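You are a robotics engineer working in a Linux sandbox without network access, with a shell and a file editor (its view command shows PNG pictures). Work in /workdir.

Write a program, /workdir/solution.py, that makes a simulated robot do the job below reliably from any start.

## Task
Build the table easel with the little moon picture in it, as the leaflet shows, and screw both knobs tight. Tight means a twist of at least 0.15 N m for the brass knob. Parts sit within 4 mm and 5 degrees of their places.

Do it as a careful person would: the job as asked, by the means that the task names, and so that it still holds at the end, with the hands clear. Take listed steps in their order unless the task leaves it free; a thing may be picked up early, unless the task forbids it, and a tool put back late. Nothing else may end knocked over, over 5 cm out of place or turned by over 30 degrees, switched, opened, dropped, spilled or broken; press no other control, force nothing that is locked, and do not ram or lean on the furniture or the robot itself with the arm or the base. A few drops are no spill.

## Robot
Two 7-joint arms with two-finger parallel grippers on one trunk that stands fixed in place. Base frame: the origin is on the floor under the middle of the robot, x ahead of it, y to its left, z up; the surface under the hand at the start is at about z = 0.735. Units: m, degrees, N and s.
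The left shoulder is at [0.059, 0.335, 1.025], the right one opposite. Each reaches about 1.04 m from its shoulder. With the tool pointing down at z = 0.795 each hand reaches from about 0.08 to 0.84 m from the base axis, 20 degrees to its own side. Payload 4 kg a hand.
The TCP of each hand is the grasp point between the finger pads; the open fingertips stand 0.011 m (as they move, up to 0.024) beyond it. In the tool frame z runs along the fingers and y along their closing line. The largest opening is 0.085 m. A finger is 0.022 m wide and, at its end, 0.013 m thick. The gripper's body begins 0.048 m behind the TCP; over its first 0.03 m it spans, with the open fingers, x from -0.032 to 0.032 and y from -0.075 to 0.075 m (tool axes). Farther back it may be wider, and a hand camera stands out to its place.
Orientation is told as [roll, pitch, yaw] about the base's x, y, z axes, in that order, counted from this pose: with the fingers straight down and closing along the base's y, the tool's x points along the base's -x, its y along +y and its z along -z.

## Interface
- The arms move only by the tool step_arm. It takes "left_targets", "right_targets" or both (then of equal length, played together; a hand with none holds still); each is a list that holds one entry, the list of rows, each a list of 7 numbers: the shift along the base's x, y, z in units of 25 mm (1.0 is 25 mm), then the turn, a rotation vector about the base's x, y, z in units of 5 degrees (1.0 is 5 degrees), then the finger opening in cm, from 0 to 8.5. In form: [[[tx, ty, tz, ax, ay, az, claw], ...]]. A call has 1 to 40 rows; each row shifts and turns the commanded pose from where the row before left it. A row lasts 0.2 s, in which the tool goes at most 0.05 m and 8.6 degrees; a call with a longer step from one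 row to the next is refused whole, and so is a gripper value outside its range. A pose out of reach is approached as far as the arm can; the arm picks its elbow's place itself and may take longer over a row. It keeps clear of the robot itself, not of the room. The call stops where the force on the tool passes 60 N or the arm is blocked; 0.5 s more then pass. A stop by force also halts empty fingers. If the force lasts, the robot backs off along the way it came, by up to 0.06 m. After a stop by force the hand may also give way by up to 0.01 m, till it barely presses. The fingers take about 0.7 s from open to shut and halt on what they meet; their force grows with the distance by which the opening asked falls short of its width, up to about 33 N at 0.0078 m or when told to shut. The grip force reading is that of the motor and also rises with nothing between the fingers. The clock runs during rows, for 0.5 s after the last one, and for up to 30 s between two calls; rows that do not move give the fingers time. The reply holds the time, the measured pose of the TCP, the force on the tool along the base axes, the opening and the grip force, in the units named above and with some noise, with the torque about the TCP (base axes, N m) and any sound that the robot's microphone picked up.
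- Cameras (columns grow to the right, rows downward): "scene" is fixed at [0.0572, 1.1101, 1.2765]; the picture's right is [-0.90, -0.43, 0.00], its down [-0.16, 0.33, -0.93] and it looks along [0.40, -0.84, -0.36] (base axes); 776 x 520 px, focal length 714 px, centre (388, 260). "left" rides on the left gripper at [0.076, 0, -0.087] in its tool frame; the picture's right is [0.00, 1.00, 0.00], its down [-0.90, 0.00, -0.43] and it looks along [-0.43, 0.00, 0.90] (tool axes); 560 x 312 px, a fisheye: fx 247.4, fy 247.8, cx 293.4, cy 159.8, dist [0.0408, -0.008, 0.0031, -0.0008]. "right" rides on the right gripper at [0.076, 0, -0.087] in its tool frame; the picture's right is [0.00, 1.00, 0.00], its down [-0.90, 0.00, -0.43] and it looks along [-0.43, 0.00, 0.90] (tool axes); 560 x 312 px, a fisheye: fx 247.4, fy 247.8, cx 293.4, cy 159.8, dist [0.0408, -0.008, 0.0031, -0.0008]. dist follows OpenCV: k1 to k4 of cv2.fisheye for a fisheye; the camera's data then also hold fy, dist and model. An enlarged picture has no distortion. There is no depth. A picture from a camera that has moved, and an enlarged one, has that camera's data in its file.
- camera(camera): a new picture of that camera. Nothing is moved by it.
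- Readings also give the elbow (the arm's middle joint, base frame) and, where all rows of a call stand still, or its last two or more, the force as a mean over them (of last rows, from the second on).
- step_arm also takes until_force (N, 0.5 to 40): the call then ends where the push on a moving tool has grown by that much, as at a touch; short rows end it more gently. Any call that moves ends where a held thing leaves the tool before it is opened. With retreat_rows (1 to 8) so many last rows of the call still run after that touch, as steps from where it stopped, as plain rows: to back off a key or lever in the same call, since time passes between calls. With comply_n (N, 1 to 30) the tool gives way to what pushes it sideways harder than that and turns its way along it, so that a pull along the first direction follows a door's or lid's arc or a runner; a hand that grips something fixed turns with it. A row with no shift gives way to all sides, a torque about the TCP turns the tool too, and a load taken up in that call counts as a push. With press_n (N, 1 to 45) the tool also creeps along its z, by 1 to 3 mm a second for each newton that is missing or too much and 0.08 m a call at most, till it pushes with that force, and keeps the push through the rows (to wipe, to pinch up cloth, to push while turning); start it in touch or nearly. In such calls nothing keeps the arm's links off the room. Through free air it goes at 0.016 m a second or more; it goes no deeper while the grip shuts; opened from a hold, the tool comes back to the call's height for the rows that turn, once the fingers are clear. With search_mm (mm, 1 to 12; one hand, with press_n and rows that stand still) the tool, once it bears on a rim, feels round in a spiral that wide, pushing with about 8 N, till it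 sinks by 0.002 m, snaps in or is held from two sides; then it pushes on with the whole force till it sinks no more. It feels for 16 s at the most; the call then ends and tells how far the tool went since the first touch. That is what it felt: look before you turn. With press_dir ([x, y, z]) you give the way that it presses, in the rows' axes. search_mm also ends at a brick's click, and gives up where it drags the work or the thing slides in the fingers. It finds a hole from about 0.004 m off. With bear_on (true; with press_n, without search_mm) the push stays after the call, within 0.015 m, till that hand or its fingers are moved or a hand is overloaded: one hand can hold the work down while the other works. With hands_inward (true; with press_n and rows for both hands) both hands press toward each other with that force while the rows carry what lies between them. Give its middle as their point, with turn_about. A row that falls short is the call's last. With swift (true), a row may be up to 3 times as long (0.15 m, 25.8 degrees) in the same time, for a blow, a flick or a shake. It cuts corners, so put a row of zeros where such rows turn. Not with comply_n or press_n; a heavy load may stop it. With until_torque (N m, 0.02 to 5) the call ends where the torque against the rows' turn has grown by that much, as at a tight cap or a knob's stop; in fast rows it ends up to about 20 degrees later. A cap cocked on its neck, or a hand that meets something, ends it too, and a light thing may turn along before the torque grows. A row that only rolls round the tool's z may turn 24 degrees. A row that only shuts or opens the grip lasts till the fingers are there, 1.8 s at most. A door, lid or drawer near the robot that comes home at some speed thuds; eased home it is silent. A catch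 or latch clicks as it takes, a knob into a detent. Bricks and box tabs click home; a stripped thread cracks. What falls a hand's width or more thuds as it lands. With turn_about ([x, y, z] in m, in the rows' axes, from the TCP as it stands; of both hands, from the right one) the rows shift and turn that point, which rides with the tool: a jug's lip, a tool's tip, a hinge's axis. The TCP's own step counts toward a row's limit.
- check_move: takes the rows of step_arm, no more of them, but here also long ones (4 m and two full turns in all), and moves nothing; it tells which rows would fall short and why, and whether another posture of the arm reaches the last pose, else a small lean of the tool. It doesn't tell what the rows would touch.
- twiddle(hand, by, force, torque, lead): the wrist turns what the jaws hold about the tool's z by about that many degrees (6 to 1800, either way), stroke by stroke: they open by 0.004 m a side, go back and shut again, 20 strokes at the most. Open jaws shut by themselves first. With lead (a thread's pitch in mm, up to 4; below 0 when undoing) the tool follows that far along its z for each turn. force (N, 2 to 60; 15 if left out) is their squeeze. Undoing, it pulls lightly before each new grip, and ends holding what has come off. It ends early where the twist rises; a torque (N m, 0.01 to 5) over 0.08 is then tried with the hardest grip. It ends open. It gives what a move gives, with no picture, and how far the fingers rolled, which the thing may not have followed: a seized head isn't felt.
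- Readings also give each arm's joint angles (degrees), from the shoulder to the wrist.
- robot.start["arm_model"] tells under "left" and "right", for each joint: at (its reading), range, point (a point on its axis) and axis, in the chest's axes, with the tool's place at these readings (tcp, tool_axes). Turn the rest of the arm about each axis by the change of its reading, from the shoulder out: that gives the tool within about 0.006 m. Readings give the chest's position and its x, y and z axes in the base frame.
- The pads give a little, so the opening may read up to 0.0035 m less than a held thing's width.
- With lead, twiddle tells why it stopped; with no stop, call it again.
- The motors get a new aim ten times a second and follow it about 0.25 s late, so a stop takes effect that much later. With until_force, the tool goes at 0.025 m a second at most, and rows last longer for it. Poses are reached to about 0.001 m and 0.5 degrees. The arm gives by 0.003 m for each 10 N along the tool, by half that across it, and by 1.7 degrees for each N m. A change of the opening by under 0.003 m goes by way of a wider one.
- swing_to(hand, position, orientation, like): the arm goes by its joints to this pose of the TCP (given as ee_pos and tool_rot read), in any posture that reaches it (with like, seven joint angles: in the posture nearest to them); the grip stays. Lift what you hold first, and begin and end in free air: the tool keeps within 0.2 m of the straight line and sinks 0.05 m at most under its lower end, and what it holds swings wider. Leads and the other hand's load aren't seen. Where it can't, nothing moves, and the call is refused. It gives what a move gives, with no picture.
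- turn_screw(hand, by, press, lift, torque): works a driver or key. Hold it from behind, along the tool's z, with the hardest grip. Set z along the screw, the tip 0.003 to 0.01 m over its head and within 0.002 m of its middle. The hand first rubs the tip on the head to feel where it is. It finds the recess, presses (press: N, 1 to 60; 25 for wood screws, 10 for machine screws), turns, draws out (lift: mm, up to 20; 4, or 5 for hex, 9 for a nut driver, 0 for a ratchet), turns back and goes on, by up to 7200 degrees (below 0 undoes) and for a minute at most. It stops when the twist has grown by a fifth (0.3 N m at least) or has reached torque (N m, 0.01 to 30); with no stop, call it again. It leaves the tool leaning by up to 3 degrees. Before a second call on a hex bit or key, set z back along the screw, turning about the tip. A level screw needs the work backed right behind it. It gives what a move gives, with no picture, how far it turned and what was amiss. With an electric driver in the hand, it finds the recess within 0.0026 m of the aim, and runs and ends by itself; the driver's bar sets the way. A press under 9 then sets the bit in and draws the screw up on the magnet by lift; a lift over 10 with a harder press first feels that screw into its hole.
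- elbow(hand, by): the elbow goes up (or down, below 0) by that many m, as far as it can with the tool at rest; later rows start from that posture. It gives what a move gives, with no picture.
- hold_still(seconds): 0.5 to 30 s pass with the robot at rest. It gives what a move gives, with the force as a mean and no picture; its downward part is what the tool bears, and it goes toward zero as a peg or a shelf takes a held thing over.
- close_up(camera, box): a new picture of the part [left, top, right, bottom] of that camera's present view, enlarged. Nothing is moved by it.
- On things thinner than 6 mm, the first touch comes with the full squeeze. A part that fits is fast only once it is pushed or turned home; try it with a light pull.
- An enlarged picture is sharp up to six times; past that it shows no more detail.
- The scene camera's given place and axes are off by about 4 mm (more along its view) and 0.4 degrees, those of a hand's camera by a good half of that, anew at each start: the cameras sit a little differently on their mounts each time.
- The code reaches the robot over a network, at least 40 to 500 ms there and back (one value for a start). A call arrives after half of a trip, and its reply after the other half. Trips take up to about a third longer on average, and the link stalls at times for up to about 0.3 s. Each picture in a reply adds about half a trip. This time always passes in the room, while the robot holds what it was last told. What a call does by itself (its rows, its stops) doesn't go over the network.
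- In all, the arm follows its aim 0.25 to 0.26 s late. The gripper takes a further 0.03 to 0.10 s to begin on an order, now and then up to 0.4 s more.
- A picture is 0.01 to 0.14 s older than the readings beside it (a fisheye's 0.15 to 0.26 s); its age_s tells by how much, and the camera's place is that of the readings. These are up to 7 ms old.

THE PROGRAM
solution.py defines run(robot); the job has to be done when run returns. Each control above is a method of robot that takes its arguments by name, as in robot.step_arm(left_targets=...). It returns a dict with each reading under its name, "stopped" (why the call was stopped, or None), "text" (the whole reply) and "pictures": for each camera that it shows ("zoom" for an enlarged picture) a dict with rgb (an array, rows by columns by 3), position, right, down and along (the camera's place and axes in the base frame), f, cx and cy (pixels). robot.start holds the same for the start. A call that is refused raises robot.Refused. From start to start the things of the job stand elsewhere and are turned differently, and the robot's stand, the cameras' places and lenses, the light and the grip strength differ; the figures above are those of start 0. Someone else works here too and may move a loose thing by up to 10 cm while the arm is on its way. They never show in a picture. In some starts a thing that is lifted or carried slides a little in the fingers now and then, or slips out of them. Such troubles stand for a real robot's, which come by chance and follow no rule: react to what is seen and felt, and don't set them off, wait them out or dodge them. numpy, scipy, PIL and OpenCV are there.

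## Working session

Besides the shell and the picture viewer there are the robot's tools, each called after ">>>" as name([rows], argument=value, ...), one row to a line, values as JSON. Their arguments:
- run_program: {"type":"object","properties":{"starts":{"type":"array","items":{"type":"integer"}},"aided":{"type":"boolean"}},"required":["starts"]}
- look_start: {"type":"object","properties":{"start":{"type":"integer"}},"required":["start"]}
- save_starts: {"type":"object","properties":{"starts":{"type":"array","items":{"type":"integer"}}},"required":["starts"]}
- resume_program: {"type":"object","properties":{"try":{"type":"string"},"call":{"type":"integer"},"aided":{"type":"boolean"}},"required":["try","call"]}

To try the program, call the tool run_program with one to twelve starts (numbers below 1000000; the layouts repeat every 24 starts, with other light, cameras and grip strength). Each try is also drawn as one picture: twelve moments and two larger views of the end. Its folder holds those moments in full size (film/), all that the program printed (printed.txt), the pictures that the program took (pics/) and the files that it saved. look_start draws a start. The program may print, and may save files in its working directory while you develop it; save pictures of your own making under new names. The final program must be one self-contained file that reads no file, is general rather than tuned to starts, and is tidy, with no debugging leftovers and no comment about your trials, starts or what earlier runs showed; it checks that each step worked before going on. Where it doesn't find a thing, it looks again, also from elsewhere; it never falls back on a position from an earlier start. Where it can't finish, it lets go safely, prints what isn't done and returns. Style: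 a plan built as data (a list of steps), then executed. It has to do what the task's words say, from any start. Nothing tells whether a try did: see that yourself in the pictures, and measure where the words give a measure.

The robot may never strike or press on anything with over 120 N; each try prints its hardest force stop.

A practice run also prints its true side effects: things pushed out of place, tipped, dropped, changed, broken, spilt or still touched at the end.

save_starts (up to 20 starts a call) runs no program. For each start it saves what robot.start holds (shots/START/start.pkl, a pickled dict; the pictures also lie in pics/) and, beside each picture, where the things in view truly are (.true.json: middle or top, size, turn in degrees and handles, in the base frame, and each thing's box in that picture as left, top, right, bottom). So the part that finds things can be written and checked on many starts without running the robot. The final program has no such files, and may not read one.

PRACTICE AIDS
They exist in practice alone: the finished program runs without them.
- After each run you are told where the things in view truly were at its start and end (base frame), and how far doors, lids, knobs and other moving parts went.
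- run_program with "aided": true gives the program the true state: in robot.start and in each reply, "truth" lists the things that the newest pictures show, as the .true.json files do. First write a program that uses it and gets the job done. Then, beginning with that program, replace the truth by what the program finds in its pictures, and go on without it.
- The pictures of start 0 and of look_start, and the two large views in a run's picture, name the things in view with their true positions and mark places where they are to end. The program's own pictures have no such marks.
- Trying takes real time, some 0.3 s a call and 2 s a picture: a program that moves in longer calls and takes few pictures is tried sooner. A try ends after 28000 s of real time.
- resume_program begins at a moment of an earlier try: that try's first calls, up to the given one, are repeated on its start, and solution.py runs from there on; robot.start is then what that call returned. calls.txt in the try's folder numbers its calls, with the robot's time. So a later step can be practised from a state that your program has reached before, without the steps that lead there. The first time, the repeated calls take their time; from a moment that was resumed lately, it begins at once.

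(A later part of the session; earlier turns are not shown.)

```bash
cd /workdir; cat src/80_plan.py src/60_finding.py
```

```text
# ---------------------------------------------------------------- the steps

def attempt(action, *arguments):
    try:
        action(*arguments)
    except Exception as trouble:
        print(f'  {trouble}')


def next_move(work, subject, choose):
    """The move that `choose` finds, or one that clears the way for it; if need be, in less easy postures.

    The last resort is to slide the half-built easel, away from the subject or into better reach.
    """
    def freed():
        with subject.supposed_at(subject.pose if subject.carrier else subject.shape.laid(subject.pose)[1]):
            fallen_flat = choose()
        return fallen_flat or choose()

    for bounds, elbows_low in ((EASY_JOINTS, False), (WIDE_JOINTS, False), (WIDE_JOINTS, True)):
        for arm in work.arms:
            arm.bounds = bounds
            if elbows_low:
                work.lower_elbow(arm)
        move = choose() or choose_clearing(work, subject, choose)
        if move:
            return move
    for arm in work.arms:
        work.park(arm)
        arm.bounds = WIDE_JOINTS
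    move = subject.shape is not BASE and choose_slide(work, freed)
    if not move:
        raise Trouble(f'there is no way to move the {subject.shape.name}')
    return move


def place_base(work):
    """Turn and shift the base to where the arms can build on it."""
    review(work)
    base = work.one(BASE)
    yaw = heading(base.pose[:3, 0])
    turns = [wrap(90 - yaw), 0, wrap(-90 - yaw)]
    carry(work, next_move(work, base, lambda: choose_shift(work, base, lambda: workable(work, 0.015), turns)))


def mount(work, shape):
    """Put one loose part of a kind in its place, or make a move that prepares for it."""
    def loose():
        return sorted((part for part in work.all(shape) if part.place is None), key=lambda part: part.middle[0])

    def choose():
        return first(way(work, part) for way in (choose_mounting, choose_staging) for part in loose())

    count = len(loose())
    review(work)
    if len(loose()) < count:
        return
    move = next_move(work, loose()[0], choose)
    if move.place is None:
        carry(work, move)
    else:
        pick_up(work, move)
        Insertion(work, move).carry_out()


def screw_tight(work):
    """Take hold of a knob that sits loosely on its stud, and screw it tight."""
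    review(work)
    base = work.one(BASE)
    knob = next(part for part in work.all(KNOB) if part.place is not None and not part.finished)
    ways_to_hold = holds(work, knob, MOUNTING_GRIPS[KNOB], 0.0)
    if not ways_to_hold:
        raise Trouble('the knob is out of reach')
    arm, grip = ways_to_hold[0].arm, ways_to_hold[0].grip
    work.aim(arm, [knob, base], 0.3, (30, 45), like=knob.pose @ grip.pose)
    if not see_easel(work, [work.picture(arm, [base])], ON_TABLE):
        base.lost = True
        raise Trouble('the easel is no longer where it was')
    work.go(arm, knob.pose @ grip.pose @ STAND_OFF)
    see_easel(work, [work.picture(arm, [base])], NUDGED)
    work.set_claw(arm, 0.045)
    in_base = SEAT @ knob.place
    try:
        work.settle(arm, knob.pose @ grip.pose @ shift(z=-0.03))
        if work.feel(arm, knob.pose @ grip.pose, 6) > 3 * MM:
            raise Trouble('the fingers do not get round the knob')
        run_down(work, arm, base.pose @ in_base @ grip.pose)
    finally:
        open_and_leave(work, arm, 0.045)
    work.refit(base, [work.picture(arm, [base])], pivot=frame(knob.middle), nudges=TURNED_ALONG)
    if not confirm(work, arm, knob, in_base, []):
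        raise Trouble('the knob does not sit down on the bar')
    knob.finished = True


def centre_picture(work):
    """See whether the picture still stands in the middle of the ledge, and slide it there if it does not."""
    review(work)
    picture = work.one(PICTURE)
    watcher = work.arm_at(picture.middle[1])
    offset = picture_offset(work, watcher)
    work.park(watcher)
    picture.finished = abs(offset) < OFF_CENTRE
    if not picture.finished:
        slide_picture(work, -offset)


def return_holder(work):
    review(work)
    holder = work.one(HOLDER)
    sites = [shift(-nearer) @ work.holder_home for nearer in (0, 0.012, 0.024)]
    carry(work, next_move(work, holder, lambda: first(choose_carry(work, holder, site) for site in sites)))


def lower_and_let_go(work, arm):
    """Lower the held part till it rests on something, and open the fingers."""
    work.feel(arm, shift(z=TABLE_Z - arm.pose[2, 3]) @ arm.pose, 3)
    release(work, arm, work.held(arm).origin[2])


def clear_hands(work):
    """Put down whatever is held and park both hands."""
    for arm in work.arms:
        for way_down in (put_back, lower_and_let_go):
            if work.held(arm):
                attempt(way_down, work, arm)
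        if arm.park is not None:
            attempt(work.park, arm)


# ---------------------------------------------------------------- the plan

def in_place(shape, count):
    return lambda work: sum(part.place is not None for part in work.all(shape)) >= count


def finished(shape, count):
    return lambda work: sum(part.finished for part in work.all(shape)) >= count


def parts_are_found(work):
    return len(work.parts) > len(KIT)


def base_is_set(work):
    return parts_are_found(work) and (work.mounted(work.one(BASE)) or workable(work, 0.008))


def holder_is_home(work):
    home = work.holder_home
    return home is None or all(holder.carrier is None and distance(holder.pose, home) < 0.035
                               and angle_between(holder.pose, home) < 18 for holder in work.all(HOLDER))


Step = namedtuple('Step', 'words action arguments done')
MOST_TRIES = 12
PLAN = [
    Step('find the table', find_table, (), lambda work: len(work.leaflet.poses) > 0),
    Step('find the parts', find_parts, (), parts_are_found),
    Step('set the base within reach', place_base, (), base_is_set),
    Step('put in the first mast', mount, (MAST,), in_place(MAST, 1)),
    Step('put in the second mast', mount, (MAST,), in_place(MAST, 2)),
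    Step('slide the ledge down the masts', mount, (LEDGE,), in_place(LEDGE, 1)),
    Step('stand the picture on the ledge', mount, (PICTURE,), in_place(PICTURE, 1)),
    Step('put the top bar on the studs', mount, (BAR,), in_place(BAR, 1)),
    Step('put the first knob on its stud', mount, (KNOB,), in_place(KNOB, 1)),
    Step('screw the first knob tight', screw_tight, (), finished(KNOB, 1)),
    Step('put the second knob on its stud', mount, (KNOB,), in_place(KNOB, 2)),
    Step('screw the second knob tight', screw_tight, (), finished(KNOB, 2)),
    Step('put the picture holder back', return_holder, (), holder_is_home),
    Step('see that the picture stands in the middle', centre_picture, (), finished(PICTURE, 1)),
]


def run(robot):
    """Work at the first step of the plan that is not done, till all are or one has been tried too often."""
    work, tries = Workplace(robot), Counter()
    while (step := first(step for step in PLAN if not step.done(work))) and tries[step.words] < MOST_TRIES:
        print(step.words)
        tries[step.words] += 1
        attempt(step.action, work, *step.arguments)
    clear_hands(work)
    if step:
        print('not done:', '; '.join(later.words for later in PLAN[PLAN.index(step):]
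                                     if later is step or not later.done(work)))
# ---------------------------------------------------------------- finding the parts

KIT = (BASE, PICTURE, LEDGE, BAR, MAST, MAST, KNOB, KNOB)
MORE_SPOTS = ((0.25, 0.1), (0.25, 0.35), (0.05, 0.15), (0.1, -0.15), (0.1, -0.42), (0.3, 0.22), (0.12, 0.5))


def look_down(work, x, y, lean=0):
    """A wide picture of the table around a point, which is given from the table's front edge."""
    arm = work.arm_at(y)
    work.go(arm, arm.within_reach(viewpoint(np.array([work.edge + x, y, TABLE_Z]), 0.43, 0, lean, 180)))
    return work.picture(arm)


def find_table(work):
    """Find the table's front edge and the leaflet that stands on it."""
    views = []
    for x, y, yaw in ((0.55, 0.22, 90), (0.5, 0.25, 180)):
        for arm in work.arms:
            work.go(arm, viewpoint(np.array([x, y * arm.side, TABLE_Z]), 0.45, 0, 0, yaw * arm.side))
        views += [work.picture(arm) for arm in work.arms]
    table = best_fit(TABLE, [on_table(x, 0, 0) for x in np.arange(0.2, 0.7, 0.015)], views, Boxes(), 3.5,
                     spread=(20, 0.01, 0.01, 0.01, 0.01, 0.3))
    if table is None:
        raise Trouble('the edge of the table is not in sight')
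    work.edge = table[0, 3]
    for arm in work.arms:
        arm.park = viewpoint(np.array([work.edge + 0.15, 0.28 * arm.side, TABLE_Z]), 0.45, -45 * arm.side, 12, 180)
        work.park(arm)
    work.views = views + [work.picture(arm) for arm in work.arms]
    guesses = [on_table(work.edge + x, y, -90) for x in (0.21, 0.235) for y in np.arange(-0.45, 0.15, 0.02)]
    leaflet = best_fit(LEAFLET, guesses, work.views, Boxes(), 3.5, spread=(20, 20, 0.05, 0.02, 0.02, 3))
    if leaflet is None:
        raise Trouble('the leaflet is not in sight')
    work.leaflet = LEAFLET.boxes.at(leaflet)
    work.room = TABLE.boxes.at(on_table(work.edge, 0, 0)) + work.leaflet.grown(0.004)


def more_and_more(work, views):
    """The views as they are, and then again and again with one more, from another place."""
    yield views
    for spot in MORE_SPOTS:
        views.append(look_down(work, *spot, lean=10))
        yield views


def search_table(work, shape, views, part=None, tolerance=0.6):
    """Find a thing that rests on the table in its usual way."""
    for views in more_and_more(work, views):
        pose = search(shape, views, work.screens(part), work.area, tolerance)
        if pose is not None:
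            return pose
    raise Trouble(f'the {shape.name} is not in sight')


def calibrate(work, base, views):
    """Find how each camera sits on its hand, from near views of the base."""
    for arm in work.arms:
        for yaw, lean, azimuth in ((180, 15, 0), (90, 25, -90), (250, 10, -45)):
            work.go(arm, arm.within_reach(viewpoint(base.middle, 0.24, azimuth * arm.side, lean, yaw * arm.side)))
            views = views + [work.picture(arm, [base])]
        work.park(arm)
    base.pose = fit(BASE, base.pose, views, work.leaflet, windows=(8, 6, 4, 3, 2, 1, 1), calibrate=True)
    if min(support(BASE, base.pose, [view], work.leaflet, 1.5)[1] for view in views[-6:]) < ENOUGH_EDGES:
        raise Trouble('the base did not stay in its place')


def find_holder(work, views):
    """Fit the holder that the picture stands in; where it does not show well, it is taken to be right under it."""
    picture = work.one(PICTURE)
    standing = picture.pose
    if not work.all(HOLDER):
        work.parts.append(Part(HOLDER, standing))
    holder = work.one(HOLDER)
    holder.pose, holder.lost = HOLDER.laid(standing)[1], False
    picture.put(standing, None)
    work.refit(holder, views, (3, 3, 0.05, 0.02, 0.02, 1), holder.pose,
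               [shift(x * MM) for x in (0, 6, -6, 12, -12, 18, -18)], FINE)
    picture.put(standing, holder)


def find_parts(work):
    """Find every part of the kit, and note where other things stand."""
    views, work.views, work.parts = work.views, [], []
    for x, ys in ((0.16, (0.62, 0.42, 0.08)), (0.12, (-0.08, -0.42))):
        views += [look_down(work, x, y) for y in ys]
        work.park(work.arm_at(ys[0]))
    for shape in KIT:
        work.parts.append(Part(shape, search_table(work, shape, views, tolerance=3.5 if shape is BASE else 0.6)))
        if shape is BASE:
            calibrate(work, work.one(BASE), views)
        if shape is PICTURE:
            find_holder(work, views)
    work.room += clutter(views, work.solids() + work.leaflet, ((work.edge + 0.005, work.edge + 0.435), (-0.8, 0.9)))


# ---------------------------------------------------------------- finding a part again

# The slopes (degrees) and heights (mm) at which a part may come to lie: anywhere, and on the easel.
KNOB_PERCHES = ([(0, 0), (0, 12), (0, 30)], [(0, 50), (0, 62), (0, 170), (0, 182)])
SLAT_PERCHES = ([(0, 0), (0, 14), (6, 0), (13, 0), (22, 0)],
                [(0, 50), (0, 62), (0, 180), (10, 35), (10, 48), (10, 165), (20, 11), (20, 28), (31, 0), (42, 0), (56, 0)])


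def square_around(point):
    return [(at - 0.13, at + 0.13) for at in point[:2]]


def free_places(work, shape):
    taken = [part.place for part in work.all(shape)]
    return [place for place in FITTINGS[shape].places if not any(place is other for other in taken)]


def heights_in(shape):
    """From where to where over its place a part may be while it is on its way in."""
    return min(0.0, FITTINGS[shape].settling[2, 3]), FITTINGS[shape].entry


def caught_at(work, shape, pose):
    """The free place on the easel that a thing at this pose is part of the way into, or None."""
    for place in free_places(work, shape) if shape in FITTINGS else ():
        local = inverse(work.one(BASE).pose @ SEAT @ place) @ pose
        x, y, height = apply(local, shape.middle) - shape.middle
        low, high = heights_in(shape)
        if np.hypot(x, y) < 0.015 and low - 0.005 < height < high + 0.03 and local[2, 2] > 0.9:
            return place
    return None


def search_anyhow(work, part, views, area, ruled_out, roughly):
    """The pose of a part that may lie any way up, on other things or on its way into the easel; or None."""
    shape, screens, seat = part.shape, work.screens(part), work.one(BASE).pose @ SEAT
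    taken = work.room.at(shift(z=-0.005)) + ruled_out
    enough, lowest = (0.4, TABLE_Z - 0.012) if roughly else (0.6, TABLE_Z - 0.003)

    def allowed(pose):
        gap = shape.boxes.at(pose).gap(screens)
        rests = gap > -6 * MM and (gap < 8 * MM or shape.near(pose, shape.laid(pose)[1], 8 * MM, 12))
        return (apply(pose, shape.edges[:, 0])[:, 2].min() > lowest and has_room(shape, pose, taken)
                and (rests or caught_at(work, shape, pose) is not None))

    def likeliest(ways, where):
        stances = [(rest, slope, height * MM) for _, rest in shape.rests for slope, height in ways
                   if shape.boxes.at(rest).corners()[..., 2].max() < 0.05 or not (slope or height)]
        return list(itertools.islice(filter(allowed, guess(shape, stances, views, screens, where)), 100))

    low, high = KNOB_PERCHES if shape is KNOB else SLAT_PERCHES
    guesses = likeliest(low, area) + likeliest(high, square_around(seat[:3, 3]))
    guesses += [seat @ place @ shift(z=height) @ about(shape.middle, tilt) for place in free_places(work, shape)
                for height in np.arange(*np.add(heights_in(shape), (0, 0.012)), 0.011)
                for tilt in (np.eye(4), spin(Y, 6), spin(Y, -6), spin(X, 12))]
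    return best_fit(shape, guesses, views, screens, 0.8, allowed, enough, spread=ANYHOW,
                    windows=MEDIUM if shape is KNOB else COARSE)


def look_around(work, part):
    """Near pictures of a part, from three sides."""
    idle = [arm for arm in work.arms if not work.held(arm)]
    arm, views = max(idle, key=lambda arm: arm.slack(frame(part.middle) @ DOWN)), []
    for leans in ((10, 25), (35, 50), (35, 50)):
        work.aim(arm, [part], 0.27, leans, lambda sight: -sum(sight @ view.pose[:3, 2] for view in views))
        views.append(work.picture(arm, [part]))
    return views


def note_how_it_lies(work, part, views):
    """A part that was found may lie flat on the table, stand in its holder, or have dropped into its place."""
    flat, place = part.shape.laid(part.pose)[1], caught_at(work, part.shape, part.pose)
    if place is not None:
        in_base = SEAT @ FITTINGS[part.shape].settling @ place
        if sits(work, part, in_base, views):
            part.carrier, part.local, part.place = work.one(BASE), in_base, place
    elif part.shape.near(part.pose, flat, 2.5 * MM, 10):
        part.pose = flat
        work.refit(part, views, NUDGED, windows=FINE)
        if part.shape is PICTURE and abs(flat[2, 3] - TABLE_Z - PICTURE.rest[2, 3]) < 0.1 * MM:
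            find_holder(work, views)


def find_fallen(work, part, views):
    """Find a part however it lies: roughly from above, and then from near by."""
    ruled_out = Boxes()
    for views in more_and_more(work, views):
        pose = search_anyhow(work, part, views, work.area, ruled_out, roughly=True)
        if pose is not None:
            part.put(pose, None)
            near = look_around(work, part)
            pose = search_anyhow(work, part, near, square_around(part.middle), Boxes(), roughly=False)
            if pose is not None:
                part.pose = pose
                return note_how_it_lies(work, part, near)
            ruled_out += part.boxes()
    raise Trouble(f'the {part.shape.name} is not in sight')


def has_moved(work, part, views):
    """Whether the views show the place of a loose part, but not the part."""
    screens, core = work.screens(part), apply(part.pose, part.shape.core)
    in_sight = max(view.shows(core, screens).mean() for view in views) > 0.7
    return in_sight and support(work.whole(part), part.pose, views, screens, 2.0)[1] < 0.4


def review(work):
    """Get ready for a move: find the parts that are not where they were, and park the hands, empty."""
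    idle = [arm for arm in work.arms if not work.held(arm)]
    for arm in idle:
        work.park(arm)
    views = [work.picture(arm) for arm in idle]
    for part in work.parts:
        if part.place is None and part.shape is not HOLDER and not any(map(part.rides, work.arms)):
            part.lost = part.lost or has_moved(work, part, views)
    picture, holder = work.one(PICTURE), work.one(HOLDER)
    if picture.carrier is holder:
        picture.lost = holder.lost = picture.lost or holder.lost
    if any(part.lost for part in work.parts) and work.one(BASE).carrier is None:
        work.refit(work.one(BASE), views)
    for part in work.parts:
        if part.lost and not any(map(part.rides, work.arms)):
            if part.shape in FITTINGS:
                find_fallen(work, part, views)
            else:
                part.pose = search_table(work, work.whole(part), views, part, 1.5)
            part.lost = False
    for arm in work.arms:
        if work.held(arm):
            put_back(work, arm)
        work.park(arm)
    if len(idle) < len(work.arms):
        review(work)
```

```bash
cd /workdir; cat src/40_workplace.py; cat dev/ev.sh dev/tr.sh dev/exp_drop.txt dev/exp_d.txt
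```

```text
# ---------------------------------------------------------------- the workplace

WIDE = [143, 0, 443, 200]
MARGIN = 0.012


class Part:
    """A part of the job. Its pose is kept relative to what carries it: a hand, a part, or nothing."""

    def __init__(self, shape, pose, carrier=None):
        self.shape, self.place, self.origin, self.lost, self.finished = shape, None, None, False, False
        self.put(pose, carrier)

    def put(self, pose, carrier):
        self.carrier, self.local = carrier, inverse(carrier.pose) @ pose if carrier else pose

    @property
    def pose(self):
        return self.carrier.pose @ self.local if self.carrier else self.local

    @pose.setter
    def pose(self, pose):
        self.put(pose, self.carrier)

    @property
    def middle(self):
        return apply(self.pose, self.shape.middle)

    def boxes(self):
        return self.shape.boxes.at(self.pose)

    @contextmanager
    def supposed_at(self, pose):
        """Plan as if the part were at another pose."""
        real, self.pose = self.pose, pose
        try:
            yield
        finally:
            self.pose = real

    def rides(self, thing):
        return thing in (self, self.carrier) or (isinstance(self.carrier, Part) and self.carrier.rides(thing))


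class Workplace:
    """The robot, and what it knows of the table and the parts."""

    def __init__(self, robot):
        self.robot = robot
        self.arms = [Arm(name, robot.start) for name in ('left', 'right')]
        self.parts, self.views, self.gripped, self.holder_home = [], [], {}, None
        self.edge, self.leaflet, self.room = None, Boxes(), Boxes.spans((130, 1000, -900, 900, 0, 900))

    # What is where.

    def all(self, shape):
        return [part for part in self.parts if part.shape is shape]

    def one(self, shape):
        return self.all(shape)[0]

    def loose(self):
        """The parts that lie about on the table and could be set aside."""
        return [part for part in self.parts if part.carrier is None and part.shape not in (BASE, PICTURE)]

    @contextmanager
    def without(self, parts):
        """Plan as if these parts were not there."""
        everything = self.parts
        self.parts = [part for part in everything if not any(map(part.rides, parts))]
        try:
            yield
        finally:
            self.parts = everything

    def held(self, arm):
        return next((part for part in self.parts if part.carrier is arm), None)

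    def arm_at(self, y):
        return self.arms[0 if y >= 0 else 1]

    def other(self, arm):
        return self.arms[arm is self.arms[0]]

    def solids(self, *without):
        """The boxes of the parts, but for the given things and all that they carry."""
        return Boxes.join(part.boxes() for part in self.parts if not any(map(part.rides, without)))

    def load(self, thing):
        """The boxes of all the parts that move with a hand or a part, in its own frame."""
        return Boxes.join(part.boxes() for part in self.parts if part.rides(thing)).at(inverse(thing.pose))

    def obstacles(self, arm, *without):
        return self.room + self.other(arm).boxes() + self.solids(arm, *without)

    def mounted(self, part):
        return [other for other in self.parts if other.carrier is part and other.place is not None]

    def whole(self, part):
        """A part as it shows: with all that is mounted on it, or as thin as the fingers squeeze it."""
        if part.shape is PICTURE and part.carrier in self.arms:
            return picture_shape(part.carrier.width / MM, moon_radii=())
        riders = [(other.shape, other.local) for other in self.mounted(part)]
        return part.shape.carrying(riders) if riders else part.shape

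    def screens(self, part):
        """What may hide a part from a camera."""
        return Boxes.join(other.shape.inner.at(other.pose) for other in self.parts
                          if other not in (part, *self.mounted(part)) and not other.lost) + self.leaflet

    @property
    def area(self):
        return (self.edge - 0.01, self.edge + 0.44), (-0.66, 0.66)

    # Moving.

    def order(self, mover, control, aim=None, **arguments):
        """Call a control that moves an arm, take in the readings and notice what has left the fingers."""
        try:
            reply = getattr(self.robot, control)(**arguments)
        except self.robot.Refused as refusal:
            raise Trouble(f'the robot refused: {refusal}') from refusal
        for arm in self.arms:
            arm.read(reply)
        mover.arrived(None if reply['stopped'] else aim)
        for arm, width in list(self.gripped.items()):
            if arm.width < max(width - 3.5 * MM, width / 2) or 'left the tool' in (reply['stopped'] or ''):
                part = self.let_go(arm)
                part.pose, part.lost = part.origin[0], True
                self.set_claw(arm, min(OPEN, width + 0.008))
                raise Trouble(f'the {part.shape.name} slipped out of the fingers')
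        return reply

    def let_go(self, arm, carrier=None):
        part = self.held(arm)
        part.put(part.pose, carrier)
        self.gripped.pop(arm, None)
        return part

    def drive(self, arm, path, rest=1, **options):
        """Follow a path; returns why the arm was stopped, if it was."""
        path = path + path[-1:] * rest
        for leg in (path[k:k + 40] for k in range(0, len(path), 40)):
            aim = None if {'press_n', 'comply_n'} & set(options) else leg[-1]
            reply = self.order(arm, 'step_arm', aim, **{f'{arm.name}_targets': [arm.rows(leg)]}, **options)
            if reply['stopped']:
                return reply['stopped']
        return None

    def set_claw(self, arm, opening):
        if abs(opening - arm.claw) > 3 * MM:
            arm.claw = opening
            self.drive(arm, [arm.aim], rest=0)

    def settle(self, arm, goal, pace=0.015):
        """Go straight to a pose nearby, and again if the tool has come to rest too far from it."""
        for _ in range(4):
            if self.drive(arm, glide(arm.aim, goal, step=pace, angle=4)):
                raise Trouble(f'the {arm.name} arm was stopped')
            if distance(arm.pose, goal) < 1.2 * MM and angle_between(arm.pose, goal) < 0.45:
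                break

    def feel(self, arm, goal, force, pace=0.005, **options):
        """Shift toward a pose, without turning, till the push grows by `force`; returns the way that is left."""
        start, end = arm.aim[:3, 3], goal[:3, 3]
        path = np.linspace(start, end, 2 + int(np.linalg.norm(end - start) / pace))[1:]
        stopped = self.drive(arm, [frame(point, arm.aim[:3, :3]) for point in path], rest=0, until_force=force, **options)
        return (end - arm.pose[:3, 3]) @ unit(end - start) if stopped else 0.0

    def go(self, arm, goal):
        """Go to a pose by a clear way."""
        found = self.way(arm, goal)
        if found is None:
            raise Trouble(f'the {arm.name} arm has no clear way')
        self.travel(arm, found[0])

    def way(self, arm, goal):
        moving, obstacles = hand_boxes(arm.width) + self.load(arm), self.obstacles(arm)
        return route(arm, arm.aim, arm.joints, goal, moving, obstacles) or detour(arm, goal, moving, obstacles)

    def travel(self, arm, path):
        """Follow a free path, raising the elbow wherever it has sunk."""
        while path:
            track = itertools.accumulate(path, arm.step, initial=arm.joints)
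            count = next((k for k, joints in enumerate(track) if k and arm.has_sunk(joints)), None)
            leg, path = path[:count], path[count or len(path):]
            if self.drive(arm, leg) or distance(arm.pose, leg[-1]) > 0.012:
                arm.missed.append((leg + path)[-1])
                raise Trouble(f'the {arm.name} arm did not get through')
            if count:
                self.order(arm, 'elbow', arm.aim, hand=arm.name, by=0.4)

    def rise(self, arm, height):
        """Draw a hand straight up to a height, gently, whatever the posture of its arm."""
        if height > arm.pose[2, 3]:
            self.feel(arm, arm.within_reach(shift(z=height - arm.pose[2, 3]) @ arm.pose), 8)
        if arm.pose[2, 3] < height - 0.04:
            raise Trouble(f'the {arm.name} arm cannot get clear')

    def park(self, arm):
        """Bring an empty hand to its place over the table, in the arm's usual posture."""
        def parked():
            return distance(arm.pose, arm.park) < 0.01 and angle_between(arm.pose, arm.park) < 3

        if not parked():
            found = self.way(arm, arm.park)
            if found:
                self.travel(arm, found[0])
            else:
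                self.rise(arm, arm.park[2, 3] + 0.04)
        self.set_claw(arm, OPEN)
        arm.stance, arm.bounds = 0.0, EASY_JOINTS
        if not parked() or np.abs(arm.joints - arm.posture).max() > 30:
            turn = Rotation.from_matrix((arm.park @ DOWN)[:3, :3]).as_euler('xyz', degrees=True)
            self.order(arm, 'swing_to', hand=arm.name, position=arm.park[:3, 3].tolist(), orientation=turn.tolist(),
                       like=EASY_POSTURE.tolist())
            arm.posture = arm.joints

    def lower_elbow(self, arm):
        """Take the other stance, in which the wrist can reach poses that it cannot with the elbow high."""
        self.order(arm, 'elbow', arm.aim, hand=arm.name, by=-0.07)
        arm.stance = arm.droop(arm.joints)

    # Seeing.

    def picture(self, arm, subjects=()):
        """An enlarged picture of these parts, or a wide one."""
        box = WIDE
        if subjects:
            lens = self.robot.start['pictures'][arm.name]
            rays = unit(apply(inverse(arm.pose @ HAND_CAMERA), self.corners(subjects)))
            pixels = lens['f'] * unit(rays[:, :2]) * np.arccos(rays[:, 2:]) + (lens['cx'], lens['cy'])
            middle = ((pixels.max(0) + pixels.min(0)) / 2).clip((190, 45), (400, 265))
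            half = (np.ptp(pixels, axis=0) / 2).clip(45, 150)
            box = np.r_[middle - half, middle + half].clip(0, (560, 312, 560, 312)).astype(int).tolist()
        own, other = (HAND_BODY + finger_boxes(arm.width)).at(arm.pose), self.other(arm)
        blockers = own + (HAND_BODY + CAMERA_BODY + finger_boxes(other.width)).at(other.pose)
        zoom = self.robot.close_up(camera=arm.name, box=box)['pictures']['zoom']
        return View(zoom, arm.mount, blockers + other.link_boxes(other.joints))

    def corners(self, parts):
        return Boxes.join(self.whole(part).boxes.at(part.pose) for part in parts).grown(0.012).corners().reshape(-1, 3)

    def aim(self, arm, subjects, away, leans, merit=lambda sight: 0.0, like=None, keep_off=Boxes(), aside=-0.1):
        """Bring a camera to where it sees the parts well, if there is such a place; `merit` rates a line of sight."""
        corners = self.corners(subjects)
        target, like = (corners.max(0) + corners.min(0)) / 2, arm.pose if like is None else like
        shapes = [(self.whole(part), part.pose, self.screens(part) + self.other(arm).boxes()) for part in subjects]
        obstacles, options = self.obstacles(arm) + keep_off, []
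        for lean, azimuth in itertools.product(leans, range(0, 360, 20)):
            eye = (viewpoint(target, away, azimuth, lean, 0) @ HAND_CAMERA)[:3, 3]
            seen = [1 - screen.hide(apply(pose, shape.outline(apply(inverse(pose), eye))[0]), eye).mean()
                    for shape, pose, screen in shapes]
            worth = seen[0] + np.mean(seen) + merit(unit(target - eye))
            for yaw, more in itertools.product(range(0, 360, 30), (0, 0.07)):
                pose = viewpoint(target, away + more, azimuth, lean, yaw)
                if arm.side * (apply(pose, -WRIST_BACK * Z) - target)[1] > aside:
                    options.append((angle_between(pose, like) / 400 + arm.strain(pose) + 5 * more - worth, pose))
        hand = hand_boxes(OPEN)
        clear = (pose for cost, pose in sorted(options, key=lambda option: option[0])
                 if cost < np.inf and hand.at(pose).gap(obstacles) > 0.025)
        found = first(route(arm, arm.aim, arm.joints, pose, hand, obstacles) for pose in itertools.islice(clear, 60))
        if found:
            self.set_claw(arm, OPEN)
            self.travel(arm, found[0])

    def refit(self, part, views, spread=ON_TABLE, pivot=None, nudges=(np.eye(4),), windows=COARSE):
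        """Correct a part's pose from the views; returns the share of its edges found, 0 if it is not about there."""
        pivot = frame(part.middle) if pivot is None else pivot
        shape, screens, tolerance = self.whole(part), self.screens(part), 1.5 if self.mounted(part) else 0.8
        guesses = [pivot @ nudge @ inverse(pivot) @ part.pose for nudge in nudges]
        pose = best_fit(shape, guesses, views, screens, tolerance, spread=spread, pivot=pivot, windows=windows)
        if pose is None:
            return 0.0
        part.pose = pose
        return support(shape, pose, views, screens, tolerance)[1]


# ---------------------------------------------------------------- planning

def rehearse(arm, joints, path, moving, obstacles, margin, limits=None):
    """The joint angles at the end of a path, or None if the arm would not get through it clear."""
    for pose in path:
        if moving.at(pose).gap(obstacles, 0.02) < (margin if distance(pose, path[0]) < 0.04 else max(margin, -MM)):
            return None
    track = arm.follow(joints, path, arm.bounds if limits is None else limits)
    if track is None or any(arm.link_boxes(step).gap(obstacles, 0.02) < 0.005 for step in track[::-2]):
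        return None
    return track[-1]


def margin_between(start, goal, moving, obstacles):
    """The clearance to keep on the way: the usual one, unless one end of the way has less."""
    return min(MARGIN, *(moving.at(pose).gap(obstacles) - MM for pose in (start, goal)))


def route(arm, start, joints, goal, moving, obstacles):
    """A plain, clear path from one pose to another, with the joint angles at its end, or None."""
    def raised(pose, height):
        return arm.within_reach(shift(z=max(0.0, height - pose[2, 3])) @ pose)

    def upright(pose):
        return arm.within_reach(frame(pose[:3, 3], (spin(Z, swing_twist(pose)[1]) @ DOWN)[:3, :3]))

    if moving.at(goal).gap(obstacles) < 0 or arm.slack(goal) < 0:
        return None
    margin, top = margin_between(start, goal, moving, obstacles), max(start[2, 3], goal[2, 3])
    ways = [[goal]] + [[raised(start, top + more), raised(goal, top + more), goal] for more in (0, 0.022, 0.06, 0.12)]
    for height in (max(top + 0.05, 0.95), 1.1):
        up, over = raised(start, height), raised(goal, height)
        ways.append([up, upright(up), upright(over), over, goal])
    for long_way, way in itertools.product((False, True), ways):
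        path = []
        for a, b in zip([start, *way], way):
            if distance(a, b) > MM or angle_between(a, b) > 0.5 or b is goal:
                path += path[-1:] + glide(a, b, long_way and abs(wrap(swing_twist(a)[1] - swing_twist(b)[1])) > 1)
        end = rehearse(arm, joints, path, moving, obstacles, margin)
        if end is not None:
            return path, end
    return None


def detour(arm, goal, moving, obstacles, tries=500):
    """A clear path by way of random poses, using the joints' whole range; or None."""
    if moving.at(goal).gap(obstacles) < 0 or arm.slack(goal) < 0:
        return None
    dice, margin = np.random.default_rng(0), margin_between(arm.aim, goal, moving, obstacles)
    reached = [([arm.aim], arm.joints)]
    for _ in range(tries):
        path, joints = reached[int(len(reached) * dice.random() ** 2)]
        swing, twist = swing_twist(path[-1])
        axes = rodrigues(swing * dice.random() ** 0.5) @ (spin(Z, twist + dice.normal(0, 50)) @ DOWN)[:3, :3]
        around = (path[-1] if dice.random() < 0.7 else goal)[:3, 3]
        leg = glide(path[-1], frame(around + dice.normal((0, 0.02 * arm.side, 0.06), 0.06), axes))
        joints = rehearse(arm, joints, leg, moving, obstacles, margin, arm.limits)
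        if joints is not None:
            reached.append((path + leg + leg[-1:], joints))
            for long_way in (False, True):
                rest = glide(leg[-1], goal, long_way)
                end = rehearse(arm, joints, rest, moving, obstacles, margin, arm.limits)
                if end is not None:
                    return reached[-1][0][1:] + rest, end
    return None


#!/bin/bash
# ev.sh RUN [from-pattern] : only the events of a trace
grep -vE "^      |close_up|<[a-z_/]*(park|aim)/(travel|set_claw)|swing_to|elbow|look_down" /workdir/runs/$1/trace.txt | awk -v p="${2:-== 3}" '$0~p{f=1} f' | sed -E 's/ T\[[^]]*\]//; s/step_arm//; s/<.*\/([a-z_]+\/[a-z_]+\/[a-z_]+)>/<\1>/; s/np\.//g; s/moved.*\) \[/[/; s/  +/ /g' | cut -c1-${W:-190}
#!/bin/bash
# tr.sh run from to : compact trace
awk -v a=$2 -v b=$3 '/^[0-9]/{n=$1} n>=a&&n<=b' /workdir/runs/$1/trace.txt | grep -v close_up | sed -E "s/\[\"(left|right) joints allow[^\"]*\"(\]|, )//; s/step_arm +//; s/travel\/drive/tr/; s/\/drive>/>/; s/<.*\/([a-z_]+\/[a-z_]+)>/<\1>/; s/, / /g; s/'//g" | cut -c1-${4:-200}
_dice = np.random.default_rng()
_travel = Workplace.travel
def _dropping(self, arm, path):
    part = self.held(arm)
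    names = [f.name for f in traceback.extract_stack()]
    if part and 'carry_out' in names[-4:] and part.shape.name in _DROPS and len(path) > 6:
        _DROPS.remove(part.shape.name)
        k = int(len(path) * _dice.uniform(0.45, 1.0)) + 1
        k = min(max(k, len(path) - 30), len(path))
        if k > 38: _travel(self, arm, path[:k - 10]); path = path[k - 10:]; k = 10
        rows = arm.rows(path[:k] + path[k - 1:k] * 3)
        for row in rows[k - 1:]: row[6] = min(8.5, arm.width * 100 + 0.8)
        print('  TEST DROP', part.shape.name, k, len(path))
        self.order(arm, 'step_arm', None, **{f'{arm.name}_targets': [rows]})
        self.drive(arm, [arm.aim], rest=5)
    return _travel(self, arm, path)
Workplace.travel = _dropping
_DROPS = ['mast', 'ledge', 'top bar', 'knob']
def _disturb(work):
    review(work)
    picture = work.one(PICTURE)
    o = picture_offset(work, work.arm_at(picture.middle[1])); print('offset before', round(o * 1e3, 1), work.robot.n)
    _state['dist'] = True
    nudge_picture(work, (0.005 if work.robot.n % 2 else -0.005) - o)
_po = picture_offset
def picture_offset(work, arm):
    o = _po(work, arm); print('  offset', round(o * 1e3, 1), 'call', work.robot.n); return o
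PLAN.insert(len(PLAN) - 2, Step('disturb', _disturb, (), lambda w: 'dist' in _state))
```

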